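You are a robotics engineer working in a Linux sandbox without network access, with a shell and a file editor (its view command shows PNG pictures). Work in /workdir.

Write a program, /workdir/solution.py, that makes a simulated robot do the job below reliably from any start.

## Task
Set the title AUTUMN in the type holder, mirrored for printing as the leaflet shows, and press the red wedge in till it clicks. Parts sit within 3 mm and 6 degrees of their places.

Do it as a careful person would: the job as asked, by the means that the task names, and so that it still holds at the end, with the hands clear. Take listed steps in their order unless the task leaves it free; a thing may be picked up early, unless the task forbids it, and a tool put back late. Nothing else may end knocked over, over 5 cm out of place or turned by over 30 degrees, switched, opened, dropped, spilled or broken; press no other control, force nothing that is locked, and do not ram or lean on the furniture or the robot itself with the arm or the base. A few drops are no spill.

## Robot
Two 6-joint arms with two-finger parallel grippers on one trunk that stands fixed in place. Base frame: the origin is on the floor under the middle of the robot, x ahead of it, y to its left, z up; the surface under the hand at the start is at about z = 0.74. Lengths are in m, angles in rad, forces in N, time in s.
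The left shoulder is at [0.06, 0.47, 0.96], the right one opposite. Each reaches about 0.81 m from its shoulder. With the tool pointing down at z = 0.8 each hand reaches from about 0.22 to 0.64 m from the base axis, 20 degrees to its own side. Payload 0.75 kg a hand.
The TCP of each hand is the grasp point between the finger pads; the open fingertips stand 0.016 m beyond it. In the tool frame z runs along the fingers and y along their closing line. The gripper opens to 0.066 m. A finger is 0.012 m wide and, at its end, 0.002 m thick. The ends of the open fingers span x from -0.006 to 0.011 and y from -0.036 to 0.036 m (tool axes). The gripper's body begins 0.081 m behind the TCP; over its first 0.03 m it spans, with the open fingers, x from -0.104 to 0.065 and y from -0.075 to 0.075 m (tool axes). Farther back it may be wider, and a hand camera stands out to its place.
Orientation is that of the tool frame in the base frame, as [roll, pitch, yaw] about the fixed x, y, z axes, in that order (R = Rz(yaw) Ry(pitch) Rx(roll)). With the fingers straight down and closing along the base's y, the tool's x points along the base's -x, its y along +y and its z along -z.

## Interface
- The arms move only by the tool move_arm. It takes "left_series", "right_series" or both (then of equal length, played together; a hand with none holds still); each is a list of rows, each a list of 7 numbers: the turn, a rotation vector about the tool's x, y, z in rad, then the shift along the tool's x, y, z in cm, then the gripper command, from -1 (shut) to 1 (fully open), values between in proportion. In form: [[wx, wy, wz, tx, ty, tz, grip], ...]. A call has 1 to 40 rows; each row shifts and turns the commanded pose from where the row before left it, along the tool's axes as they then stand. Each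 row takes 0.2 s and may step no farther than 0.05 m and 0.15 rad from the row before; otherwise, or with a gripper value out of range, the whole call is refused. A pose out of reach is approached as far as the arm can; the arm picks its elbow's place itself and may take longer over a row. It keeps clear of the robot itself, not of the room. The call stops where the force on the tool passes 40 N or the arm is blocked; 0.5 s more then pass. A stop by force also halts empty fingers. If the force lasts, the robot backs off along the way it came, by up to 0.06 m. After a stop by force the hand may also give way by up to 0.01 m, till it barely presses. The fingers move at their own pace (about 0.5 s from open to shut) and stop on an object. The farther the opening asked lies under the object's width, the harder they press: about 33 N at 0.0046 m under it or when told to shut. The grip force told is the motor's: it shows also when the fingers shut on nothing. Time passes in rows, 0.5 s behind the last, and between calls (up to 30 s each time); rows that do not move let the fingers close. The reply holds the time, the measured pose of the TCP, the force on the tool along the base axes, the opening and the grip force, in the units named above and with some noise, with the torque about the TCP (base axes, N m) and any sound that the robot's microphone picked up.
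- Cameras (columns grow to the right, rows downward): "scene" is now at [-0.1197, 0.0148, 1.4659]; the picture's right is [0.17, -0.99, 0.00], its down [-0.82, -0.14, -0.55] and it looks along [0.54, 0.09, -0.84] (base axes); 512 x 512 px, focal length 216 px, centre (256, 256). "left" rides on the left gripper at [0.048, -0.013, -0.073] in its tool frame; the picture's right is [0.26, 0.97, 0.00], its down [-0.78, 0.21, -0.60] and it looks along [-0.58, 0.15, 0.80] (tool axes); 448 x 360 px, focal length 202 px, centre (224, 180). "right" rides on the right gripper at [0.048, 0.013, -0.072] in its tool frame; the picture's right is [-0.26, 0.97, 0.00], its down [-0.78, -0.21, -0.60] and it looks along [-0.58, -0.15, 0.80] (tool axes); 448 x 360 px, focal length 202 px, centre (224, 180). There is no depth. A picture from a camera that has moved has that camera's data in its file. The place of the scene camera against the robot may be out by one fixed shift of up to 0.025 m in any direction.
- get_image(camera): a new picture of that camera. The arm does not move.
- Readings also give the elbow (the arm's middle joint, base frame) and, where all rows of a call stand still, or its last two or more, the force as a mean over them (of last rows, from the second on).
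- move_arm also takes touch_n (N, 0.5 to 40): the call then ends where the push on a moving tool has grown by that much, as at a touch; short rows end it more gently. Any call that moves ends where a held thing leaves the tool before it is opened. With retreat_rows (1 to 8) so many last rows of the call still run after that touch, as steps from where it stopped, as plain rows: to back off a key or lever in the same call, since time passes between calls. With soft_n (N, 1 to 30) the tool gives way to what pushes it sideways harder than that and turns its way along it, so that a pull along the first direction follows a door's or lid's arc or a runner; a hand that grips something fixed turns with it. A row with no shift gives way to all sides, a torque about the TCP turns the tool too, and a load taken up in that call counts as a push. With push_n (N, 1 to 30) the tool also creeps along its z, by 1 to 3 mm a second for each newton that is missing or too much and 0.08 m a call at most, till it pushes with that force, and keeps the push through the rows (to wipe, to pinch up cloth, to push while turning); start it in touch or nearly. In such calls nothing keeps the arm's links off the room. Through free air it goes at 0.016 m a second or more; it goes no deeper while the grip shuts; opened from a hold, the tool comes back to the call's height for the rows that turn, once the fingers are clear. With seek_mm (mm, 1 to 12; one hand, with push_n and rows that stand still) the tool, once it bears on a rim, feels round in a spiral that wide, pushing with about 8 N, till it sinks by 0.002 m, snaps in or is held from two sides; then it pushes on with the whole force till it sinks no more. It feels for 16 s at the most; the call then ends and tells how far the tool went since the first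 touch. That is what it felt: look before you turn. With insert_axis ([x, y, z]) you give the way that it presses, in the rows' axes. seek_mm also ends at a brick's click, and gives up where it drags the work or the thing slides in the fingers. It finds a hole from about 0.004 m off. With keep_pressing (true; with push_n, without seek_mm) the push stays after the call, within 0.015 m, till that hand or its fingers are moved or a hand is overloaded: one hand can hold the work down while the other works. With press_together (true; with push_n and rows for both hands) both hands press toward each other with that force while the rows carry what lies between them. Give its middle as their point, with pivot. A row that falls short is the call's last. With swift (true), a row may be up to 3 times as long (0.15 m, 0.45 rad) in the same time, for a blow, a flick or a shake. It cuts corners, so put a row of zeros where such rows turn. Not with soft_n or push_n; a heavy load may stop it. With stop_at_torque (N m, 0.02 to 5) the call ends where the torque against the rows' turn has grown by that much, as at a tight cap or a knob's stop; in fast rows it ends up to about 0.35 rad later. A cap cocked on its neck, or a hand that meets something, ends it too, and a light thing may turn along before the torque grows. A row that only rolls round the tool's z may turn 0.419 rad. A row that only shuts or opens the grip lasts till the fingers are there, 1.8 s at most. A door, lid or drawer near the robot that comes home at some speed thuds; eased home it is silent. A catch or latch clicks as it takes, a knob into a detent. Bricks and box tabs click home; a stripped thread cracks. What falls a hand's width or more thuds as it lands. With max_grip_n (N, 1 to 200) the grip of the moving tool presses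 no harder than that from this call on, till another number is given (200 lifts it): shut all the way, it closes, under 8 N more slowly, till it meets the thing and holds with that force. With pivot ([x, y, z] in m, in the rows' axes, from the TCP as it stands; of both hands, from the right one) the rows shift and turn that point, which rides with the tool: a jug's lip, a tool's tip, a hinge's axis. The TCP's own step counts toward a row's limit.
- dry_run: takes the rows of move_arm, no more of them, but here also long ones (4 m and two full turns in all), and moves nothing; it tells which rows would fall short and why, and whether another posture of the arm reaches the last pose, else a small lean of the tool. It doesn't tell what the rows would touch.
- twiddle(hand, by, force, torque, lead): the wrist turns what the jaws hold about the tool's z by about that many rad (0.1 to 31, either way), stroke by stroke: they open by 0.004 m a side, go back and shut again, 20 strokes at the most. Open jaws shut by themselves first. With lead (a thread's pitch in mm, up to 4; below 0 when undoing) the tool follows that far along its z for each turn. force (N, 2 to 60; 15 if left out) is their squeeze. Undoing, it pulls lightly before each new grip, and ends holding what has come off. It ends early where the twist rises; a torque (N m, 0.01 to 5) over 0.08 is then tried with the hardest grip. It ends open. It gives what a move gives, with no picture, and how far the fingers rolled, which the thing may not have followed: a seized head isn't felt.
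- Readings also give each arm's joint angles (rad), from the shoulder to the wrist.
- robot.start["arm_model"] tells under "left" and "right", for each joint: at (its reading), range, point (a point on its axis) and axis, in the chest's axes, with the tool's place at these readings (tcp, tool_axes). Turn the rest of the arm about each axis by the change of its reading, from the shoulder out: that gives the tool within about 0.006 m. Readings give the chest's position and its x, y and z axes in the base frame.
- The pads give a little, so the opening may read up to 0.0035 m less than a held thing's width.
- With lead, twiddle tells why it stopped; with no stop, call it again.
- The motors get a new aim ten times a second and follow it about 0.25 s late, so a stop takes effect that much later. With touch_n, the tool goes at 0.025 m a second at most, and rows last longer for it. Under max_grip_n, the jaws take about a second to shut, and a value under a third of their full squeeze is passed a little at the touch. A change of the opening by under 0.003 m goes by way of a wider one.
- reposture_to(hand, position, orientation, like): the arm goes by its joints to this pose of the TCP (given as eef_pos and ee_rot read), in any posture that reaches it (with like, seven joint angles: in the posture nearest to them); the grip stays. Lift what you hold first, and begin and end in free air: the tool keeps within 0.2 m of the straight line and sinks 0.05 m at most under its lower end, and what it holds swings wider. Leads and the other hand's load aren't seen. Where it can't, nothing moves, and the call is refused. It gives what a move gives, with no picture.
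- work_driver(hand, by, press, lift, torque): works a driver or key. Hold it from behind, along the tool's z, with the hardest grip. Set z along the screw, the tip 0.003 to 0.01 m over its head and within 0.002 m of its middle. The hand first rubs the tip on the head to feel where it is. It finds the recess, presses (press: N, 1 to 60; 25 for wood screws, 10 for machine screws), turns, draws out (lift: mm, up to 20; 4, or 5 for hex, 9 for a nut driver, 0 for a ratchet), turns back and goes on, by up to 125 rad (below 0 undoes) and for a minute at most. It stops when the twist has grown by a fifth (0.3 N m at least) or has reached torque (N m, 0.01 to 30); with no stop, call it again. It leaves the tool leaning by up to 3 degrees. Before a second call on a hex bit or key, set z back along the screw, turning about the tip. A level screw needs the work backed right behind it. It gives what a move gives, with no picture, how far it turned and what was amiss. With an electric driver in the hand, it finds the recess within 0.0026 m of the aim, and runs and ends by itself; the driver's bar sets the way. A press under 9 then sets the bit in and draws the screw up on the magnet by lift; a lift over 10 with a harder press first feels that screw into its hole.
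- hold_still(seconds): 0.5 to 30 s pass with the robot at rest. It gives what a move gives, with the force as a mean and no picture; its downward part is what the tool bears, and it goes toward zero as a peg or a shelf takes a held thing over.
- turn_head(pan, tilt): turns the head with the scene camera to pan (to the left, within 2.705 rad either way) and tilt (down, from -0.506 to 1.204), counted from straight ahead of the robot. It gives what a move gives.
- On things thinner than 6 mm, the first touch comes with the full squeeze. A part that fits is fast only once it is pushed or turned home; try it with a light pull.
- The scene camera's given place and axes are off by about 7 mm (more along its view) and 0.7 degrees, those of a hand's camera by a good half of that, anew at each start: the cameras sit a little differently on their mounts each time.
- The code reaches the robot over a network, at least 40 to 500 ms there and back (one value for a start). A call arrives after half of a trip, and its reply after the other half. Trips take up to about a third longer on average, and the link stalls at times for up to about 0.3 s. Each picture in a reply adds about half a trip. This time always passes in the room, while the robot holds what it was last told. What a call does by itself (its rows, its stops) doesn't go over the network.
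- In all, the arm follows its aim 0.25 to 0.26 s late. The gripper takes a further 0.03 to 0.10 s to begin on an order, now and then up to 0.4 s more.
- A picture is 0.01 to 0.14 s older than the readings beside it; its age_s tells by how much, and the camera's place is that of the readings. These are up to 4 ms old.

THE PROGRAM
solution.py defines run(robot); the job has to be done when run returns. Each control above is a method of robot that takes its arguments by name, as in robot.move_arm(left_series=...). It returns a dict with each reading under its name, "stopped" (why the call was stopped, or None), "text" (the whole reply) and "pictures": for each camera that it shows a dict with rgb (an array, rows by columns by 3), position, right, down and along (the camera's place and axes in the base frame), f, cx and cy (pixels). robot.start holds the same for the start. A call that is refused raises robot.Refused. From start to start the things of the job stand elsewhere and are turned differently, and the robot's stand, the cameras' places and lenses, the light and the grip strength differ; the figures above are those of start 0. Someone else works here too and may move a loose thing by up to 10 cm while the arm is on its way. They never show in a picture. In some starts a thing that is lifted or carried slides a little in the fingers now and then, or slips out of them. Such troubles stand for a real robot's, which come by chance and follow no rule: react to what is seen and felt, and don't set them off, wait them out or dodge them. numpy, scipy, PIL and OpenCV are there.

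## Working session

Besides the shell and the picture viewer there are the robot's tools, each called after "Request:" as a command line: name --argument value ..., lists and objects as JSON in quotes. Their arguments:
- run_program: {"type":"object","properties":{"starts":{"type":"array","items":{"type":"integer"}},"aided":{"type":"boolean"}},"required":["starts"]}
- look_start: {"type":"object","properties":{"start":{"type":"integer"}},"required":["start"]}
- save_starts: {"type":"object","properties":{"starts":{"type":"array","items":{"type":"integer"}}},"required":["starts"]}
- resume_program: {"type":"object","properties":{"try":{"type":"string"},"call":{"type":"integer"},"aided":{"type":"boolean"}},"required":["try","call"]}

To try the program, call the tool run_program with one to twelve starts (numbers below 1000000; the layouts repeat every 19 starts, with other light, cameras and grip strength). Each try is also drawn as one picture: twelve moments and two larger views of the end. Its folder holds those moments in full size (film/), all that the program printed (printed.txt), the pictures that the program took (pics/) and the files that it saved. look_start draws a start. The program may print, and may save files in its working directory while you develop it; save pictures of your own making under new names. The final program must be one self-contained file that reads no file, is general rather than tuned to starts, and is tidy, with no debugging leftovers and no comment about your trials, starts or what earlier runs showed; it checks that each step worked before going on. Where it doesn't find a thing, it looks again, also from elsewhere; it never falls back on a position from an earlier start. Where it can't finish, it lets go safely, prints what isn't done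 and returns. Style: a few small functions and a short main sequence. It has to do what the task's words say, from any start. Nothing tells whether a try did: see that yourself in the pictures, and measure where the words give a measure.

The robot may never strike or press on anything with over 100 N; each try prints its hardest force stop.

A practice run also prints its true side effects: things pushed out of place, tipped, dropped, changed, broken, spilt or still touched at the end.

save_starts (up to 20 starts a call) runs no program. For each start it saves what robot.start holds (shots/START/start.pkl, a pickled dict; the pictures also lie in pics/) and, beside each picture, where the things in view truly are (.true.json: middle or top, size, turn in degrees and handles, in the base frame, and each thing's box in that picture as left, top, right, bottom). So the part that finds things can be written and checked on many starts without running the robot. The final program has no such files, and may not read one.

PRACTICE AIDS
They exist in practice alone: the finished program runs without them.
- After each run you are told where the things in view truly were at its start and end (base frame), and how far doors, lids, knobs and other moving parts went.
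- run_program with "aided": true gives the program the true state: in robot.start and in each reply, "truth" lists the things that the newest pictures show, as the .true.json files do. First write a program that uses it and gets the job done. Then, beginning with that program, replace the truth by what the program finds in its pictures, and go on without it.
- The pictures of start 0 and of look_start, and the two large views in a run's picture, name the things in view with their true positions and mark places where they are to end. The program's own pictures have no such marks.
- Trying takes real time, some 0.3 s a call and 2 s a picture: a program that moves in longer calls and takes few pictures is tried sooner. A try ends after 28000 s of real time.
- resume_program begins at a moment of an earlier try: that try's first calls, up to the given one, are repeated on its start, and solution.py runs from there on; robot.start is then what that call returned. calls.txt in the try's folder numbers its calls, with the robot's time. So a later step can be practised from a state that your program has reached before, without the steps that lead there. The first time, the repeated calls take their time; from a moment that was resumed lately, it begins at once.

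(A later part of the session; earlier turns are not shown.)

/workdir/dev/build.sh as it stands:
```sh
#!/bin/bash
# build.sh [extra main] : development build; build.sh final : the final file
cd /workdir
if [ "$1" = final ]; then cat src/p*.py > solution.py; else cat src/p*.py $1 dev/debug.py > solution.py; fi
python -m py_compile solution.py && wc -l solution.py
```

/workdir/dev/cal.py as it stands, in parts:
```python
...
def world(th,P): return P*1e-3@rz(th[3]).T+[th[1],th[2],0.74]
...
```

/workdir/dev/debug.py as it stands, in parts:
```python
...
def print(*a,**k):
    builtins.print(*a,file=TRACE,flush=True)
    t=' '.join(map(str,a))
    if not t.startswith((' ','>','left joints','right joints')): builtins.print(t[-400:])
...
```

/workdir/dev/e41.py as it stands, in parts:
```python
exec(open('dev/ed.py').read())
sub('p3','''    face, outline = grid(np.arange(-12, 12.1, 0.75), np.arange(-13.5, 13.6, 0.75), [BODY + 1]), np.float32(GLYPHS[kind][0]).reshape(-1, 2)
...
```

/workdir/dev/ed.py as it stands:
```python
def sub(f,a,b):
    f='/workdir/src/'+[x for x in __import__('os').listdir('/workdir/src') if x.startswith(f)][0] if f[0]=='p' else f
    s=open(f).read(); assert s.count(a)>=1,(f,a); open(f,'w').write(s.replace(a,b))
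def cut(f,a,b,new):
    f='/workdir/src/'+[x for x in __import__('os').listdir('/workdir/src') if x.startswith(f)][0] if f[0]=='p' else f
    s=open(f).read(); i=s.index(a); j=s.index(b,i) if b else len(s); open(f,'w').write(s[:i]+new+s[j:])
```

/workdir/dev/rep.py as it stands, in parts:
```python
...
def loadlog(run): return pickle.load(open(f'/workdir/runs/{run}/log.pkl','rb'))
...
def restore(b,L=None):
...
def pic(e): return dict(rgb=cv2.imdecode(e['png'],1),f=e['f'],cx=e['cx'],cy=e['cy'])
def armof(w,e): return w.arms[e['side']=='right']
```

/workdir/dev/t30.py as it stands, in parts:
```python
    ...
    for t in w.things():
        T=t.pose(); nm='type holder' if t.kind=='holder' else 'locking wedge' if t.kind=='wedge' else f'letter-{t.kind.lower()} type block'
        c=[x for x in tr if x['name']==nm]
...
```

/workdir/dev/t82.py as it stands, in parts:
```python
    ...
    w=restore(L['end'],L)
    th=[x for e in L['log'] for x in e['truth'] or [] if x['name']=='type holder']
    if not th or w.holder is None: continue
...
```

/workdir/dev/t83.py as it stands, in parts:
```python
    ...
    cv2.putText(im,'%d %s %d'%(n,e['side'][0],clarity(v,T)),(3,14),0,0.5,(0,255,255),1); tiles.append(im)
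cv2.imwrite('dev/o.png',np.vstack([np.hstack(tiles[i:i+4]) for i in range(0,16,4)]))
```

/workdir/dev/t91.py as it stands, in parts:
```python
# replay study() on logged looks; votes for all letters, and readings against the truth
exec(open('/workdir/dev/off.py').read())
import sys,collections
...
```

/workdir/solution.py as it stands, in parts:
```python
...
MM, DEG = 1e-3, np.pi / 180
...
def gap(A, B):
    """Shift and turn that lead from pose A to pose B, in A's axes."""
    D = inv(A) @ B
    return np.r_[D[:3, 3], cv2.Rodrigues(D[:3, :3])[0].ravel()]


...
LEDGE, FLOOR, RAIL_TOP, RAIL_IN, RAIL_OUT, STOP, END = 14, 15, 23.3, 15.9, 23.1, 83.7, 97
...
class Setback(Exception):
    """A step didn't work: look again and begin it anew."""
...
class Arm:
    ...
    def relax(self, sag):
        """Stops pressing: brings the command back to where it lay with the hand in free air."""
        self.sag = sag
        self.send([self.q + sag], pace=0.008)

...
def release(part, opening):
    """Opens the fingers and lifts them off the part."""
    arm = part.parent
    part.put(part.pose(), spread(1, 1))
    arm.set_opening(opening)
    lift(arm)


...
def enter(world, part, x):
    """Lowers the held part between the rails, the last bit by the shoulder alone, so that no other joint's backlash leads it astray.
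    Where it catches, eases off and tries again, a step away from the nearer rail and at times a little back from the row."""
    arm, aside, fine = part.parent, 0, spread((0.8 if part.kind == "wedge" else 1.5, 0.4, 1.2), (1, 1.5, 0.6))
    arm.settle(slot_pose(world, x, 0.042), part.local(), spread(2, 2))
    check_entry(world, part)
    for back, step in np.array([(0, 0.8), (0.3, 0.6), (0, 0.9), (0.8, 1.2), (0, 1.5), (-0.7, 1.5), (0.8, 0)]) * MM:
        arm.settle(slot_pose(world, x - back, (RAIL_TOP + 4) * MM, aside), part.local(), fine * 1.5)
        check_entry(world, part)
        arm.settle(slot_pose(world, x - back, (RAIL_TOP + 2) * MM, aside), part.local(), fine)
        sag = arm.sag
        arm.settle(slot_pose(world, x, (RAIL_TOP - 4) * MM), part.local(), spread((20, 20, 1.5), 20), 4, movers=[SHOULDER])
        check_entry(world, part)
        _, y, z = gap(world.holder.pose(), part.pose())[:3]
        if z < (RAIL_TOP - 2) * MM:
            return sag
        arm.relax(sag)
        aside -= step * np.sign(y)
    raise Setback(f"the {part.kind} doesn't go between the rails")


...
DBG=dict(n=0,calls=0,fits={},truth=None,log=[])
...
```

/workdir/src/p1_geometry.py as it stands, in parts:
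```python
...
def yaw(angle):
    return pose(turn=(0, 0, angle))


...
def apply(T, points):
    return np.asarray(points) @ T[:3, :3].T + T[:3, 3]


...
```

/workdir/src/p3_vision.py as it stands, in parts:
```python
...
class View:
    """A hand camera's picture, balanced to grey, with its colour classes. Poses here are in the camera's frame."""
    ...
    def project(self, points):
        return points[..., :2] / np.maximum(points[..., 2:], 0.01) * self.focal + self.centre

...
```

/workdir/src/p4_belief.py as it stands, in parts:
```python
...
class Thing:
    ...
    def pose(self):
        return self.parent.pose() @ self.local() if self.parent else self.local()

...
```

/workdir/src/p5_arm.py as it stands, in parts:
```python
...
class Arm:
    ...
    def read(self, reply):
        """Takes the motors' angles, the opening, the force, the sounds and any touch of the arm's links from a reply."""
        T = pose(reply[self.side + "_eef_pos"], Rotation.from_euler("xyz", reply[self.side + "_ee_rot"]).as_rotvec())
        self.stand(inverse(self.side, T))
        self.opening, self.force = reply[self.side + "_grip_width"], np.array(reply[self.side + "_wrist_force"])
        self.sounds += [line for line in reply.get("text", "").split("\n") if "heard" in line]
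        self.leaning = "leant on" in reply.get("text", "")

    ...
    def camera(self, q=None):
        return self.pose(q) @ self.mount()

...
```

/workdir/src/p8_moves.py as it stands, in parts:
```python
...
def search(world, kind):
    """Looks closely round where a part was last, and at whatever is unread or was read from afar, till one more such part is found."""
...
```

```bash
cd /workdir; cat > dev/t92.py <<'E'
exec(open('/workdir/dev/off.py').read())
L=loadlog('040_start2025'); log=L['log']; tiles=[]
for n in (69,70,71,73,74,75,77,79,81,82,83,93):
    e=log[n]; w=restore(e['before']); a=armof(w,e); v=View(pic(e))
    p=apply(inv(a.camera())@w.holder.pose(),(-0.072,0,0.026)); c=v.project(p); s=v.focal*0.04/p[2]
    M=np.float32([[170/s,0,170-c[0]*170/s],[0,170/s,170-c[1]*170/s]])
    im=cv2.warpAffine(pic(e)['rgb'],M,(340,340),flags=cv2.INTER_CUBIC)[...,::-1].copy()
    cv2.putText(im,'%d'%n,(3,14),0,0.5,(0,255,255),1); tiles.append(im)
cv2.imwrite('dev/o.png',np.vstack([np.hstack(tiles[i:i+4]) for i in range(0,12,4)]))
for e in log[68:]:
    t={x['name']:x for x in e['truth'] or []}
    if 'locking wedge' in t and 'type holder' in t and (e['n']<95 or e['n']%8==0):
        h=t['type holder']; H=pose(h['centre'])@yaw(np.radians(h['yaw']))
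        print(e['n'],*[(k[:8],(apply(inv(H),t[k]['centre'])*1e3).round(1).tolist()) for k in ('locking wedge','letter-n type block','letter-m type block') if k in t],{k:v for k,v in t['locking wedge'].items() if k not in('name','centre','box','size')})
E
python dev/t92.py | cut -c1-260; awk '/look 70 /{f=1} /look 71 /{f=0} f' runs/040_start2025/trace.txt | cut -c1-220;  awk '/look 69 /{f=1} /look 70 /{f=0} f' runs/040_start2025/trace.txt | grep settle | cut -c1-220; grep "  row " runs/040_start2025/trace.txt | grep "w\[" | sed 's/.*N\[/N[/'; awk '/look 74 /{f=1} /look 75 /{f=0} f' runs/040_start2025/trace.txt | grep settle | cut -c1-220
```

```text
68 ('locking ', [-75.0, 1.0, 41.0]) ('letter-n', [-53.8, 0.3, 13.0]) ('letter-m', [-24.3, 0.2, 13.0]) {'yaw': 100.0, 'tilt': 1, 'foot_top_z': [0.784, 0.804]}
69 ('locking ', [-75.8, 2.2, 24.0]) ('letter-n', [-53.8, 0.3, 13.0]) ('letter-m', [-24.3, 0.2, 13.0]) {'yaw': 100.0, 'tilt': 1, 'foot_top_z': [0.767, 0.787]}
70 ('locking ', [-75.8, 2.2, 19.0]) ('letter-n', [-53.8, 0.3, 13.0]) ('letter-m', [-24.3, 0.2, 13.0]) {'yaw': 100.0, 'tilt': 1, 'foot_top_z': [0.762, 0.782]}
71 ('locking ', [-75.2, 5.1, 16.0]) ('letter-n', [-53.6, 1.3, 13.0]) ('letter-m', [-24.3, 0.2, 13.0]) {'yaw': 99.0, 'tilt': 23, 'foot_top_z': [0.754, 0.784]}
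72 ('locking ', [-75.2, 5.1, 16.0]) ('letter-n', [-53.6, 1.3, 13.0]) ('letter-m', [-24.3, 0.2, 13.0]) {'yaw': 99.0, 'tilt': 23, 'foot_top_z': [0.754, 0.784]}
73 ('locking ', [-75.2, 5.1, 16.0]) ('letter-n', [-53.6, 1.3, 13.0]) ('letter-m', [-24.3, 0.2, 13.0]) {'yaw': 99.0, 'tilt': 23, 'foot_top_z': [0.754, 0.784]}
74 ('locking ', [-75.2, 5.1, 16.0]) ('letter-n', [-53.6, 1.3, 13.0]) ('letter-m', [-24.3, 0.2, 13.0]) {'yaw': 99.0, 'tilt': 23, 'foot_top_z': [0.754, 0.784]}
75 ('locking ', [-74.0, 0.9, 15.0]) ('letter-n', [-53.6, 1.3, 13.0]) ('letter-m', [-24.3, 0.2, 13.0]) {'yaw': 99.0, 'tilt': 19, 'foot_top_z': [0.754, 0.782]}
76 ('locking ', [-74.0, 0.9, 15.0]) ('letter-n', [-53.6, 1.3, 13.0]) ('letter-m', [-24.3, 0.2, 13.0]) {'yaw': 99.0, 'tilt': 19, 'foot_top_z': [0.754, 0.782]}
77 ('locking ', [-74.0, 0.9, 15.0]) ('letter-n', [-53.6, 1.3, 13.0]) ('letter-m', [-24.3, 0.2, 13.0]) {'yaw': 99.0, 'tilt': 19, 'foot_top_z': [0.754, 0.782]}
78 ('locking ', [-74.1, -0.1, 15.0]) ('letter-n', [-53.8, 0.3, 13.0]) ('letter-m', [-24.3, 0.2, 13.0]) {'yaw': 100.0, 'tilt': 19, 'foot_top_z': [0.754, 0.782]}
79 ('locking ', [-74.1, -0.1, 15.0]) ('letter-n', [-53.8, 0.3, 13.0]) ('letter-m', [-24.3, 0.2, 13.0]) {'yaw': 100.0, 'tilt': 19, 'foot_top_z': [0.754, 0.782]}
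80 ('locking ', [-74.1, -0.1, 15.0]) ('letter-n', [-53.8, 0.3, 13.0]) ('letter-m', [-24.3, 0.2, 13.0]) {'yaw': 100.0, 'tilt': 19, 'foot_top_z': [0.754, 0.782]}
81 ('locking ', [-74.0, 0.9, 15.0]) ('letter-n', [-53.6, 1.3, 13.0]) ('letter-m', [-24.3, 0.2, 13.0]) {'yaw': 100.0, 'tilt': 19, 'foot_top_z': [0.754, 0.782]}
82 ('locking ', [-74.0, 0.9, 15.0]) ('letter-n', [-53.6, 1.3, 13.0]) ('letter-m', [-24.3, 0.2, 13.0]) {'yaw': 100.0, 'tilt': 19, 'foot_top_z': [0.754, 0.782]}
83 ('locking ', [-74.0, 0.9, 15.0]) ('letter-n', [-53.6, 1.3, 13.0]) ('letter-m', [-24.3, 0.2, 13.0]) {'yaw': 100.0, 'tilt': 19, 'foot_top_z': [0.754, 0.782]}
84 ('locking ', [-76.1, 0.2, 12.0]) ('letter-n', [-53.8, 0.3, 13.0]) ('letter-m', [-24.3, 0.2, 13.0]) {'yaw': 100.0, 'tilt': 0, 'foot_top_z': [0.755, 0.775]}
85 ('locking ', [-76.1, 0.2, 12.0]) ('letter-n', [-53.8, 0.3, 13.0]) ('letter-m', [-24.3, 0.2, 13.0]) {'yaw': 100.0, 'tilt': 0, 'foot_top_z': [0.755, 0.775]}
86 ('locking ', [-76.1, 0.2, 12.0]) ('letter-n', [-53.8, 0.3, 13.0]) ('letter-m', [-24.3, 0.2, 13.0]) {'yaw': 100.0, 'tilt': 0, 'foot_top_z': [0.755, 0.775]}
87 ('locking ', [-76.1, 0.2, 12.0]) ('letter-n', [-53.8, 0.3, 13.0]) ('letter-m', [-24.3, 0.2, 13.0]) {'yaw': 100.0, 'tilt': 0, 'foot_top_z': [0.755, 0.775]}
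88 ('locking ', [-76.1, 0.2, 12.0]) ('letter-n', [-53.8, 0.3, 13.0]) ('letter-m', [-24.3, 0.2, 13.0]) {'yaw': 100.0, 'tilt': 0, 'foot_top_z': [0.755, 0.775]}
89 ('locking ', [-76.1, 0.2, 12.0]) ('letter-n', [-53.8, 0.3, 13.0]) ('letter-m', [-24.3, 0.2, 13.0]) {'yaw': 100.0, 'tilt': 0, 'foot_top_z': [0.755, 0.775]}
90 ('locking ', [-76.1, 0.2, 12.0]) ('letter-n', [-53.8, 0.3, 13.0]) ('letter-m', [-24.3, 0.2, 13.0]) {'yaw': 100.0, 'tilt': 0, 'foot_top_z': [0.755, 0.775]}
91 ('locking ', [-76.1, 0.2, 12.0]) ('letter-n', [-53.8, 0.3, 13.0]) ('letter-m', [-24.3, 0.2, 13.0]) {'yaw': 100.0, 'tilt': 0, 'foot_top_z': [0.755, 0.775]}
92 ('locking ', [-76.1, 0.2, 12.0]) ('letter-n', [-53.8, 0.3, 13.0]) ('letter-m', [-24.3, 0.2, 13.0]) {'yaw': 100.0, 'tilt': 0, 'foot_top_z': [0.755, 0.775]}
93 ('locking ', [-76.1, 0.2, 12.0]) ('letter-n', [-53.8, 0.3, 13.0]) ('letter-m', [-24.3, 0.2, 13.0]) {'yaw': 100.0, 'tilt': 0, 'foot_top_z': [0.755, 0.775]}
94 ('locking ', [-76.1, 0.2, 12.0]) ('letter-n', [-53.8, 0.3, 13.0]) ('letter-m', [-24.3, 0.2, 13.0]) {'yaw': 100.0, 'tilt': 0, 'foot_top_z': [0.755, 0.775]}
96 ('locking ', [-76.1, 0.2, 12.0]) ('letter-n', [-53.8, 0.3, 13.0]) ('letter-m', [-24.3, 0.2, 13.0]) {'yaw': 100.0, 'tilt': 0, 'foot_top_z': [0.755, 0.775]}
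104 ('locking ', [-76.1, 0.2, 12.0]) ('letter-n', [-53.8, 0.3, 13.0]) ('letter-m', [-24.3, 0.2, 13.0]) {'yaw': 100.0, 'tilt': 0, 'foot_top_z': [0.755, 0.775]}
112 ('locking ', [-76.1, 0.2, 12.0]) ('letter-n', [-53.8, 0.3, 13.0]) ('letter-m', [-24.3, 0.2, 13.0]) {'yaw': 100.0, 'tilt': 0, 'foot_top_z': [0.755, 0.775]}
120 ('locking ', [-76.1, 0.2, 12.0]) ('letter-n', [-53.8, 0.3, 13.0]) ('letter-m', [-24.3, 0.2, 13.0]) {'yaw': 100.0, 'tilt': 0, 'foot_top_z': [0.755, 0.775]}
128 ('locking ', [-76.1, 0.2, 12.0]) ('letter-n', [-53.8, 0.3, 13.0]) ('letter-m', [-24.3, 0.2, 13.0]) {'yaw': 100.0, 'tilt': 0, 'foot_top_z': [0.755, 0.775]}
136 ('locking ', [-76.1, 0.2, 12.0]) ('letter-n', [-53.8, 0.3, 13.0]) ('letter-m', [-24.3, 0.2, 13.0]) {'yaw': 100.0, 'tilt': 0, 'foot_top_z': [0.755, 0.775]}
144 ('locking ', [-76.1, 0.2, 12.0]) ('letter-n', [-53.8, 0.3, 13.0]) ('letter-m', [-24.3, 0.2, 13.0]) {'yaw': 100.0, 'tilt': 0, 'foot_top_z': [0.755, 0.775]}
152 ('locking ', [-74.9, -119.8, -3.0]) ('letter-n', [-53.8, 0.3, 13.0]) ('letter-m', [-24.3, 0.2, 13.0]) {'yaw': 90.0, 'tilt': 0, 'foot_top_z': [0.74, 0.759]}
160 ('locking ', [-75.9, 1.2, 25.0]) ('letter-n', [-53.8, 0.3, 13.0]) ('letter-m', [-24.3, 0.2, 13.0]) {'yaw': 100.0, 'tilt': 1, 'foot_top_z': [0.769, 0.788]}
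  look 70 call 351 l 0.2s N+0.84/80 V+1.00/60 M+0.96/66 wedge+0.90/35 holder+0.98/55 jump [-0.1 -0.2 -0.1 -0.1 -0.0 -0.0] | held in holder [-76.3 0.8 21.2 -1.1 0.3 0.3] in hand [0.4 0.8 1.1 -1.4 0.6 -0.2]
      follow ask [  0.    0.   19.4  12.4 -29.2 -23.4] miss [ -0.9   0.1 -12.4   0.8   2.7  -1.1] play [-1 26  3  1 -1 -1]
    settle 1 FAIL from [-0.1 0.8 4.2 -1.1 0.3 0.3] to [2.5 3.3 3.7 -0.1 -0.7 -0.2] F [ 1.5  0.8 14.4]
      follow ask [ -0.1 -56.  -12.5 -20.3  65.1  29.4] miss [-0.   2.7 -2.2 -0.2 -3.6  4. ] play [ -1 -12  -4  -1   1   2]
> check_row call 355 
> look_at call 355   
      follow ask [  72.9  170.6 -323.   -75.1  258.7  -18.4] miss [ 2.1 -6.6  9.  -4.8 -8.1  4.4] play [ 2 12 -3 -1  1 -2]
    settle 6 FAIL from [0.7 0.4 0.9 -1.2 0.3 0.0] to [1.2 1.4 -0.6 -0.7 0.1 -0.2] F [10.4 -6.8 -4.1]
    settle 4 FAIL from [1.2 1.4 5.4 -0.7 0.1 -0.2] to [0.9 0.9 1.8 -0.8 0.1 0.3] F [-2.9  2.  11. ]
N[-53.4 0.5 14.8 0.8 -1.3 -0.2] w[-76.8 0.8 14.7 -1.3 -0.5 0.9]
N[-52.7 0.2 14.8 -0.4 -2.6 -0.1] w[-75.7 0.8 14.8 -1.0 0.5 1.7]
N[-53.3 -0.2 14.6 -1.1 -2.5 -0.5] w[-73.8 -0.0 14.8 0.4 0.0 -0.1]
N[-52.6 0.1 14.6 -1.6 -2.0 -0.8] w[-79.4 -0.7 17.6 0.7 -1.6 0.3]
N[-53.1 0.4 15.4 0.1 -2.0 0.1] w[-76.0 0.2 15.7 0.0 -0.1 -0.3]
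N[-53.6 0.5 14.2 0.2 -1.9 -0.1] w[-76.1 0.4 14.2 -0.3 -0.2 0.1]
    settle 3  from [1.3 0.2 16.2 -0.2 0.3 0.6] to [-0.3 -0.2 0.7 -0.1 0.0 -0.1] F [-11.    8.6   0.8]
    settle 0  from [-0.3 -0.2 0.7 -0.1 0.0 -0.1] to [-0.3 -0.2 0.7 -0.1 0.0 -0.1] F [-11.    8.6   0.8]
    settle 1 FAIL from [-0.3 -0.2 3.0 -0.1 0.0 -0.1] to [1.7 1.9 1.6 0.2 -0.3 0.1] F [-2.4  2.2  1.8]
    settle 1 FAIL from [1.7 1.9 3.0 0.2 -0.3 0.1] to [1.2 1.3 -1.0 0.3 -0.3 -0.2] F [10.9 -9.1  5. ]
    settle 1 FAIL from [1.2 1.3 3.0 0.3 -0.3 -0.2] to [0.9 0.9 2.8 0.2 -0.4 -0.2] F [11.2 -7.6  6.2]
    settle 1 FAIL from [0.9 0.9 3.0 0.2 -0.4 -0.2] to [1.0 0.5 3.0 0.2 -0.3 0.1] F [ 5.9 -4.3  6.9]
    settle 1 FAIL from [1.0 0.5 3.0 0.2 -0.3 0.1] to [1.0 0.1 2.7 0.4 -0.5 0.1] F [ 2.2 -0.9  8.6]
    settle 1 FAIL from [1.0 0.1 3.0 0.4 -0.5 0.1] to [0.8 -0.3 2.7 0.6 -0.7 0.0] F [ 8.3 -6.9 10.7]
    settle 1 FAIL from [0.8 -0.3 3.0 0.6 -0.7 0.0] to [1.4 -0.6 2.9 0.8 -0.8 -0.5] F [ 5.4 -6.4 13.6]
    settle 1 FAIL from [1.4 -0.6 3.0 0.8 -0.8 -0.5] to [1.8 -0.8 2.9 1.3 -1.0 -0.5] F [ 5.  -5.9 14.5]
    settle 1 FAIL from [1.8 -0.8 3.0 1.3 -1.0 -0.5] to [2.1 -1.1 2.5 1.7 -1.0 -0.0] F [ 4.5 -5.1 16.3]
    settle 1 FAIL from [2.1 -1.1 3.0 1.7 -1.0 -0.0] to [2.2 -1.2 2.8 2.0 -0.9 0.2] F [ 2.9 -4.6 18. ]
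    settle 1 FAIL from [2.2 -1.2 3.0 2.0 -0.9 0.2] to [2.2 -1.3 3.0 2.6 -0.7 -0.1] F [-4.   0.4 20.2]
    settle 1 FAIL from [2.2 -1.3 3.0 2.6 -0.7 -0.1] to [2.5 -1.3 2.7 3.2 -0.7 -0.0] F [ 2.3 -5.6 23.3]
    settle 1 FAIL from [2.5 -1.3 3.0 3.2 -0.7 -0.0] to [2.7 -1.4 3.0 2.0 -2.0 -0.1] F [-1.7 -1.9 25.4]
```

View /workdir/dev/o.png

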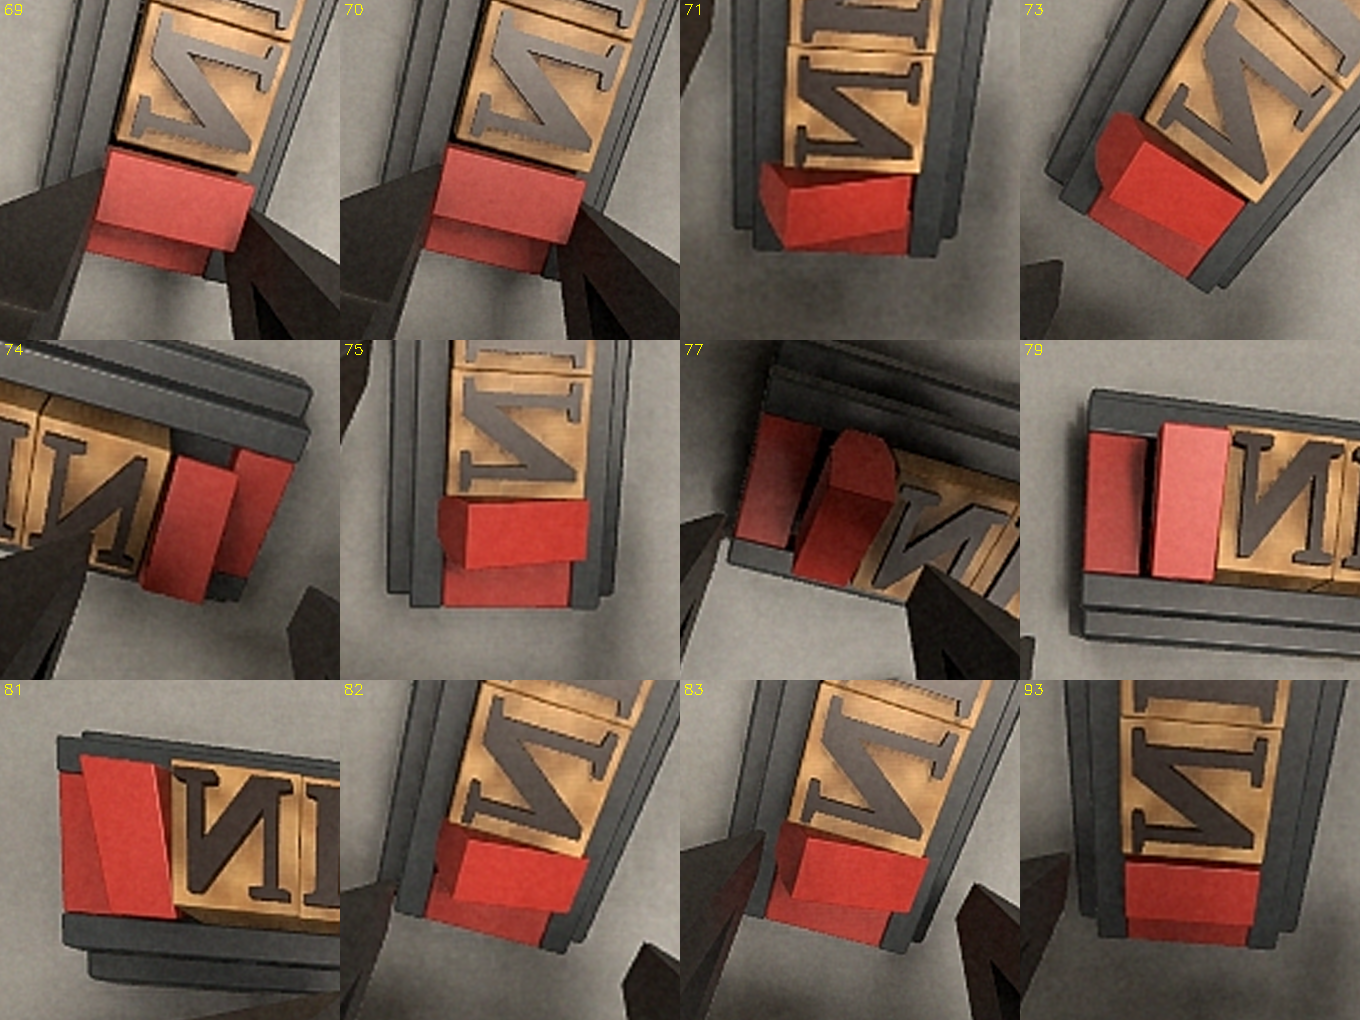

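```bash
cd /workdir; cat > dev/t93.py <<'E'
import glob,re,numpy as np
rows=[]
for f in sorted(glob.glob('runs/0[234]*/trace.txt')):
    if f.split('/')[1][:3] not in('025','028','029','032','033','034','038','039','040'): continue
    kind=None; last=None; zin=None
    for l in open(f):
        if l.startswith('> set_part'): kind=l.split()[-1]; last=None
        elif kind and 'held in holder' in l: zin=float(l.split('held in holder [')[1].split()[2])
        elif kind and l.startswith('    settle'): last=l
        elif kind and l.startswith('> '):
            if l.startswith('> check_row') and last:
                to=[float(x) for x in re.search(r'to \[(.*?)\]',last).group(1).split()]; F=[float(x) for x in re.search(r'F \[(.*?)\]',last).group(1).split()]
                rows.append((f.split('/')[1],kind,zin,to[1],to[2]+(17 if kind=='wedge' else 16),F[2]))
            kind=None
for w in (True,False):
    R=[r for r in rows if (r[1]=='wedge')==w]; z=np.array([r[4] for r in R]); print('wedge' if w else 'block',len(R),np.percentile(z,(0,10,50,90,99,100)).round(1))
    for r in sorted(R,key=lambda r:-r[4])[:8]: print('   ',r[0],r[1],'entry z %.1f y %.1f z %.1f F %.1f'%r[2:])
E
python dev/t93.py; grep -n "def settle" -A48 src/p5*.py
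```

```text
wedge 63 [14.  15.6 16.6 18.  20.8 20.9]
    029_start2025 wedge entry z 21.1 y 1.4 z 20.9 F 13.0
    040_start2025 wedge entry z 21.2 y 3.3 z 20.7 F 14.4
    032_start18998 wedge entry z 18.2 y 0.5 z 19.4 F 1.2
    028_start2012 wedge entry z 19.3 y -0.5 z 18.2 F -4.6
    039_start443700 wedge entry z 18.1 y -0.8 z 18.1 F -3.5
    039_start720609 wedge entry z 17.6 y -1.3 z 18.1 F 2.2
    034_start786573 wedge entry z 20.3 y -0.1 z 18.0 F 3.5
    028_start2019 wedge entry z 20.3 y 0.6 z 17.8 F 3.5
block 366 [13.9 14.8 15.7 17.  18.7 20.7]
    025_start2022 N entry z 18.7 y 0.8 z 20.7 F 1.9
    034_start786573 A entry z 16.3 y 0.9 z 19.2 F -3.1
    025_start2025 U entry z 15.9 y -0.4 z 19.0 F 0.6
    039_start443700 T entry z 19.7 y 1.0 z 18.8 F 0.9
    032_start18998 N entry z 18.1 y 0.4 z 18.7 F 0.3
    039_start361737 A entry z 18.6 y 1.1 z 18.3 F 12.5
    029_start2025 U entry z 20.1 y -0.2 z 18.0 F 13.6
    032_start18998 U entry z 17.9 y -0.1 z 17.9 F -3.2
117:    def settle(self, target, point, tolerance, tries=6, force=12, movers=ANY_JOINTS):
118-        """Creeps up on a pose of a point that rides with the tool, by the joints that promise most, unless it presses down too hard."""
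119-        for _ in range(tries):
120-            T = self.pose() @ point
121-            miss = gap(T, target) / tolerance
122-            if np.abs(miss).max() < 1 or self.force[2] > force and target[2, 3] < T[2, 3]:
123-                return
124-            slope = np.array([gap(T, self.pose(self.q + step) @ point) / tolerance for step in np.eye(6) * 1e-3]).T / 1e-3
125-            choices = []
126-            for joints in movers:
127-                change = np.linalg.lstsq(slope * joints, miss, rcond=None)[0] * joints
128-                doubt = 0.08 * np.abs(self.take_up(self.aim, self.q, change)) + 0.03 * np.abs(change) + 0.001
129-                choices.append((np.square(slope @ change - miss).sum() + np.square(slope * joints * doubt).sum() / 2, change))
130-            before = self.aim
131-            self.follow([self.q + min(choices, key=lambda choice: choice[0])[1]], pace=0.008)
132-            if self.leaning:
133-                self.send([before])
134-                raise Setback(f"the {self.side} arm touches something")
135-
136-    def relax(self, sag):
137-        """Stops pressing: brings the command back to where it lay with the hand in free air."""
138-        self.sag = sag
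139-        self.send([self.q + sag], pace=0.008)
140-
141-    def set_opening(self, opening):
142-        self.grip = float(np.clip(opening / 0.033 - 1, -1, 1))
143-        self.send([])
144-
145-
```

```bash
cd /workdir; cat >> dev/t93.py <<'E'
print('entries over 20.3:',sorted((r[2],r[1],round(r[4],1)) for r in rows if r[2]>20.3))
E
python dev/t93.py | tail -n 1; python - <<'E'
exec(open('dev/ed.py').read())
sub('p9','''        if z < (RAIL_TOP - 2) * MM:
''','''        if z < (RAIL_TOP - 2.5) * MM:
''')
sub('p9','''    arm.relax(sag)
    x = gap(world.holder.pose(), part.pose())[0]
    release(part, 0.04)
''','''    caught = arm.force[2] > 12 and gap(world.holder.pose(), part.pose())[2] > (RAIL_TOP - 3.5) * MM
    arm.relax(sag)
    if caught:
        raise Setback(f"the {part.kind} is caught on a rail")
    x = gap(world.holder.pose(), part.pose())[0]
    release(part, 0.04)
''')
E
dev/build.sh final; cp solution.py dev/final_v3.py; cp -r src src_bak11; grep -c "open(\|pickle\|DBG\|truth" solution.py
```

```text
entries over 20.3: [(20.4, 'A', 14.5), (20.4, 'A', 14.8), (20.4, 'A', 15.2), (20.4, 'M', 14.8), (20.4, 'M', 16.2), (20.4, 'N', 15.6), (20.4, 'T', 15.2), (20.4, 'T', 15.5), (20.4, 'U', 15.3), (20.4, 'U', 15.9), (20.4, 'U', 16.7), (20.5, 'A', 16.7), (20.5, 'M', 15.7), (20.5, 'M', 16.5), (20.5, 'M', 16.5), (20.5, 'T', 15.4), (20.5, 'T', 16.7), (20.5, 'U', 15.1), (20.5, 'U', 15.2), (20.5, 'U', 15.8), (20.5, 'U', 16.0), (20.5, 'wedge', 16.7), (20.5, 'wedge', 17.2), (20.6, 'A', 14.9), (20.6, 'A', 15.2), (20.6, 'M', 15.5), (20.6, 'N', 15.3), (20.6, 'T', 17.4), (20.6, 'U', 14.7), (20.6, 'U', 15.8), (20.6, 'wedge', 16.7), (20.7, 'M', 16.3), (20.7, 'M', 17.3), (20.7, 'N', 15.1), (20.7, 'N', 15.1), (20.7, 'N', 16.8), (20.7, 'T', 14.5), (20.8, 'N', 14.8), (20.8, 'T',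 14.7), (20.8, 'T', 16.9), (20.8, 'wedge', 16.7), (20.8, 'wedge', 17.7), (20.9, 'N', 15.1), (21.0, 'A', 15.9), (21.0, 'U', 15.3), (21.0, 'wedge', 15.6), (21.1, 'M', 14.6), (21.1, 'U', 17.1), (21.1, 'wedge', 16.3), (21.1, 'wedge', 20.9), (21.2, 'wedge', 20.7), (21.3, 'M', 15.6), (21.3, 'wedge', 17.3)]
1609 solution.py
0
```

```bash
cd /workdir; python - <<'E'
exec(open('dev/ed.py').read())
sub('p9','''        if z < (RAIL_TOP - 2.5) * MM:
''','''        if z < (RAIL_TOP - 2) * MM:
''')
E
dev/build.sh final; cp solution.py dev/final_v3.py; rm -r src_bak11; cp -r src src_bak11; diff src_bak10/p9*.py src/p9*.py; md5sum solution.py
```

```text
1609 solution.py
229a230
>     caught = arm.force[2] > 12 and gap(world.holder.pose(), part.pose())[2] > (RAIL_TOP - 3.5) * MM
230a232,233
>     if caught:
>         raise Setback(f"the {part.kind} is caught on a rail")
e401a2f2f61a405db3e8f8e6e64ceaf4  solution.py
```

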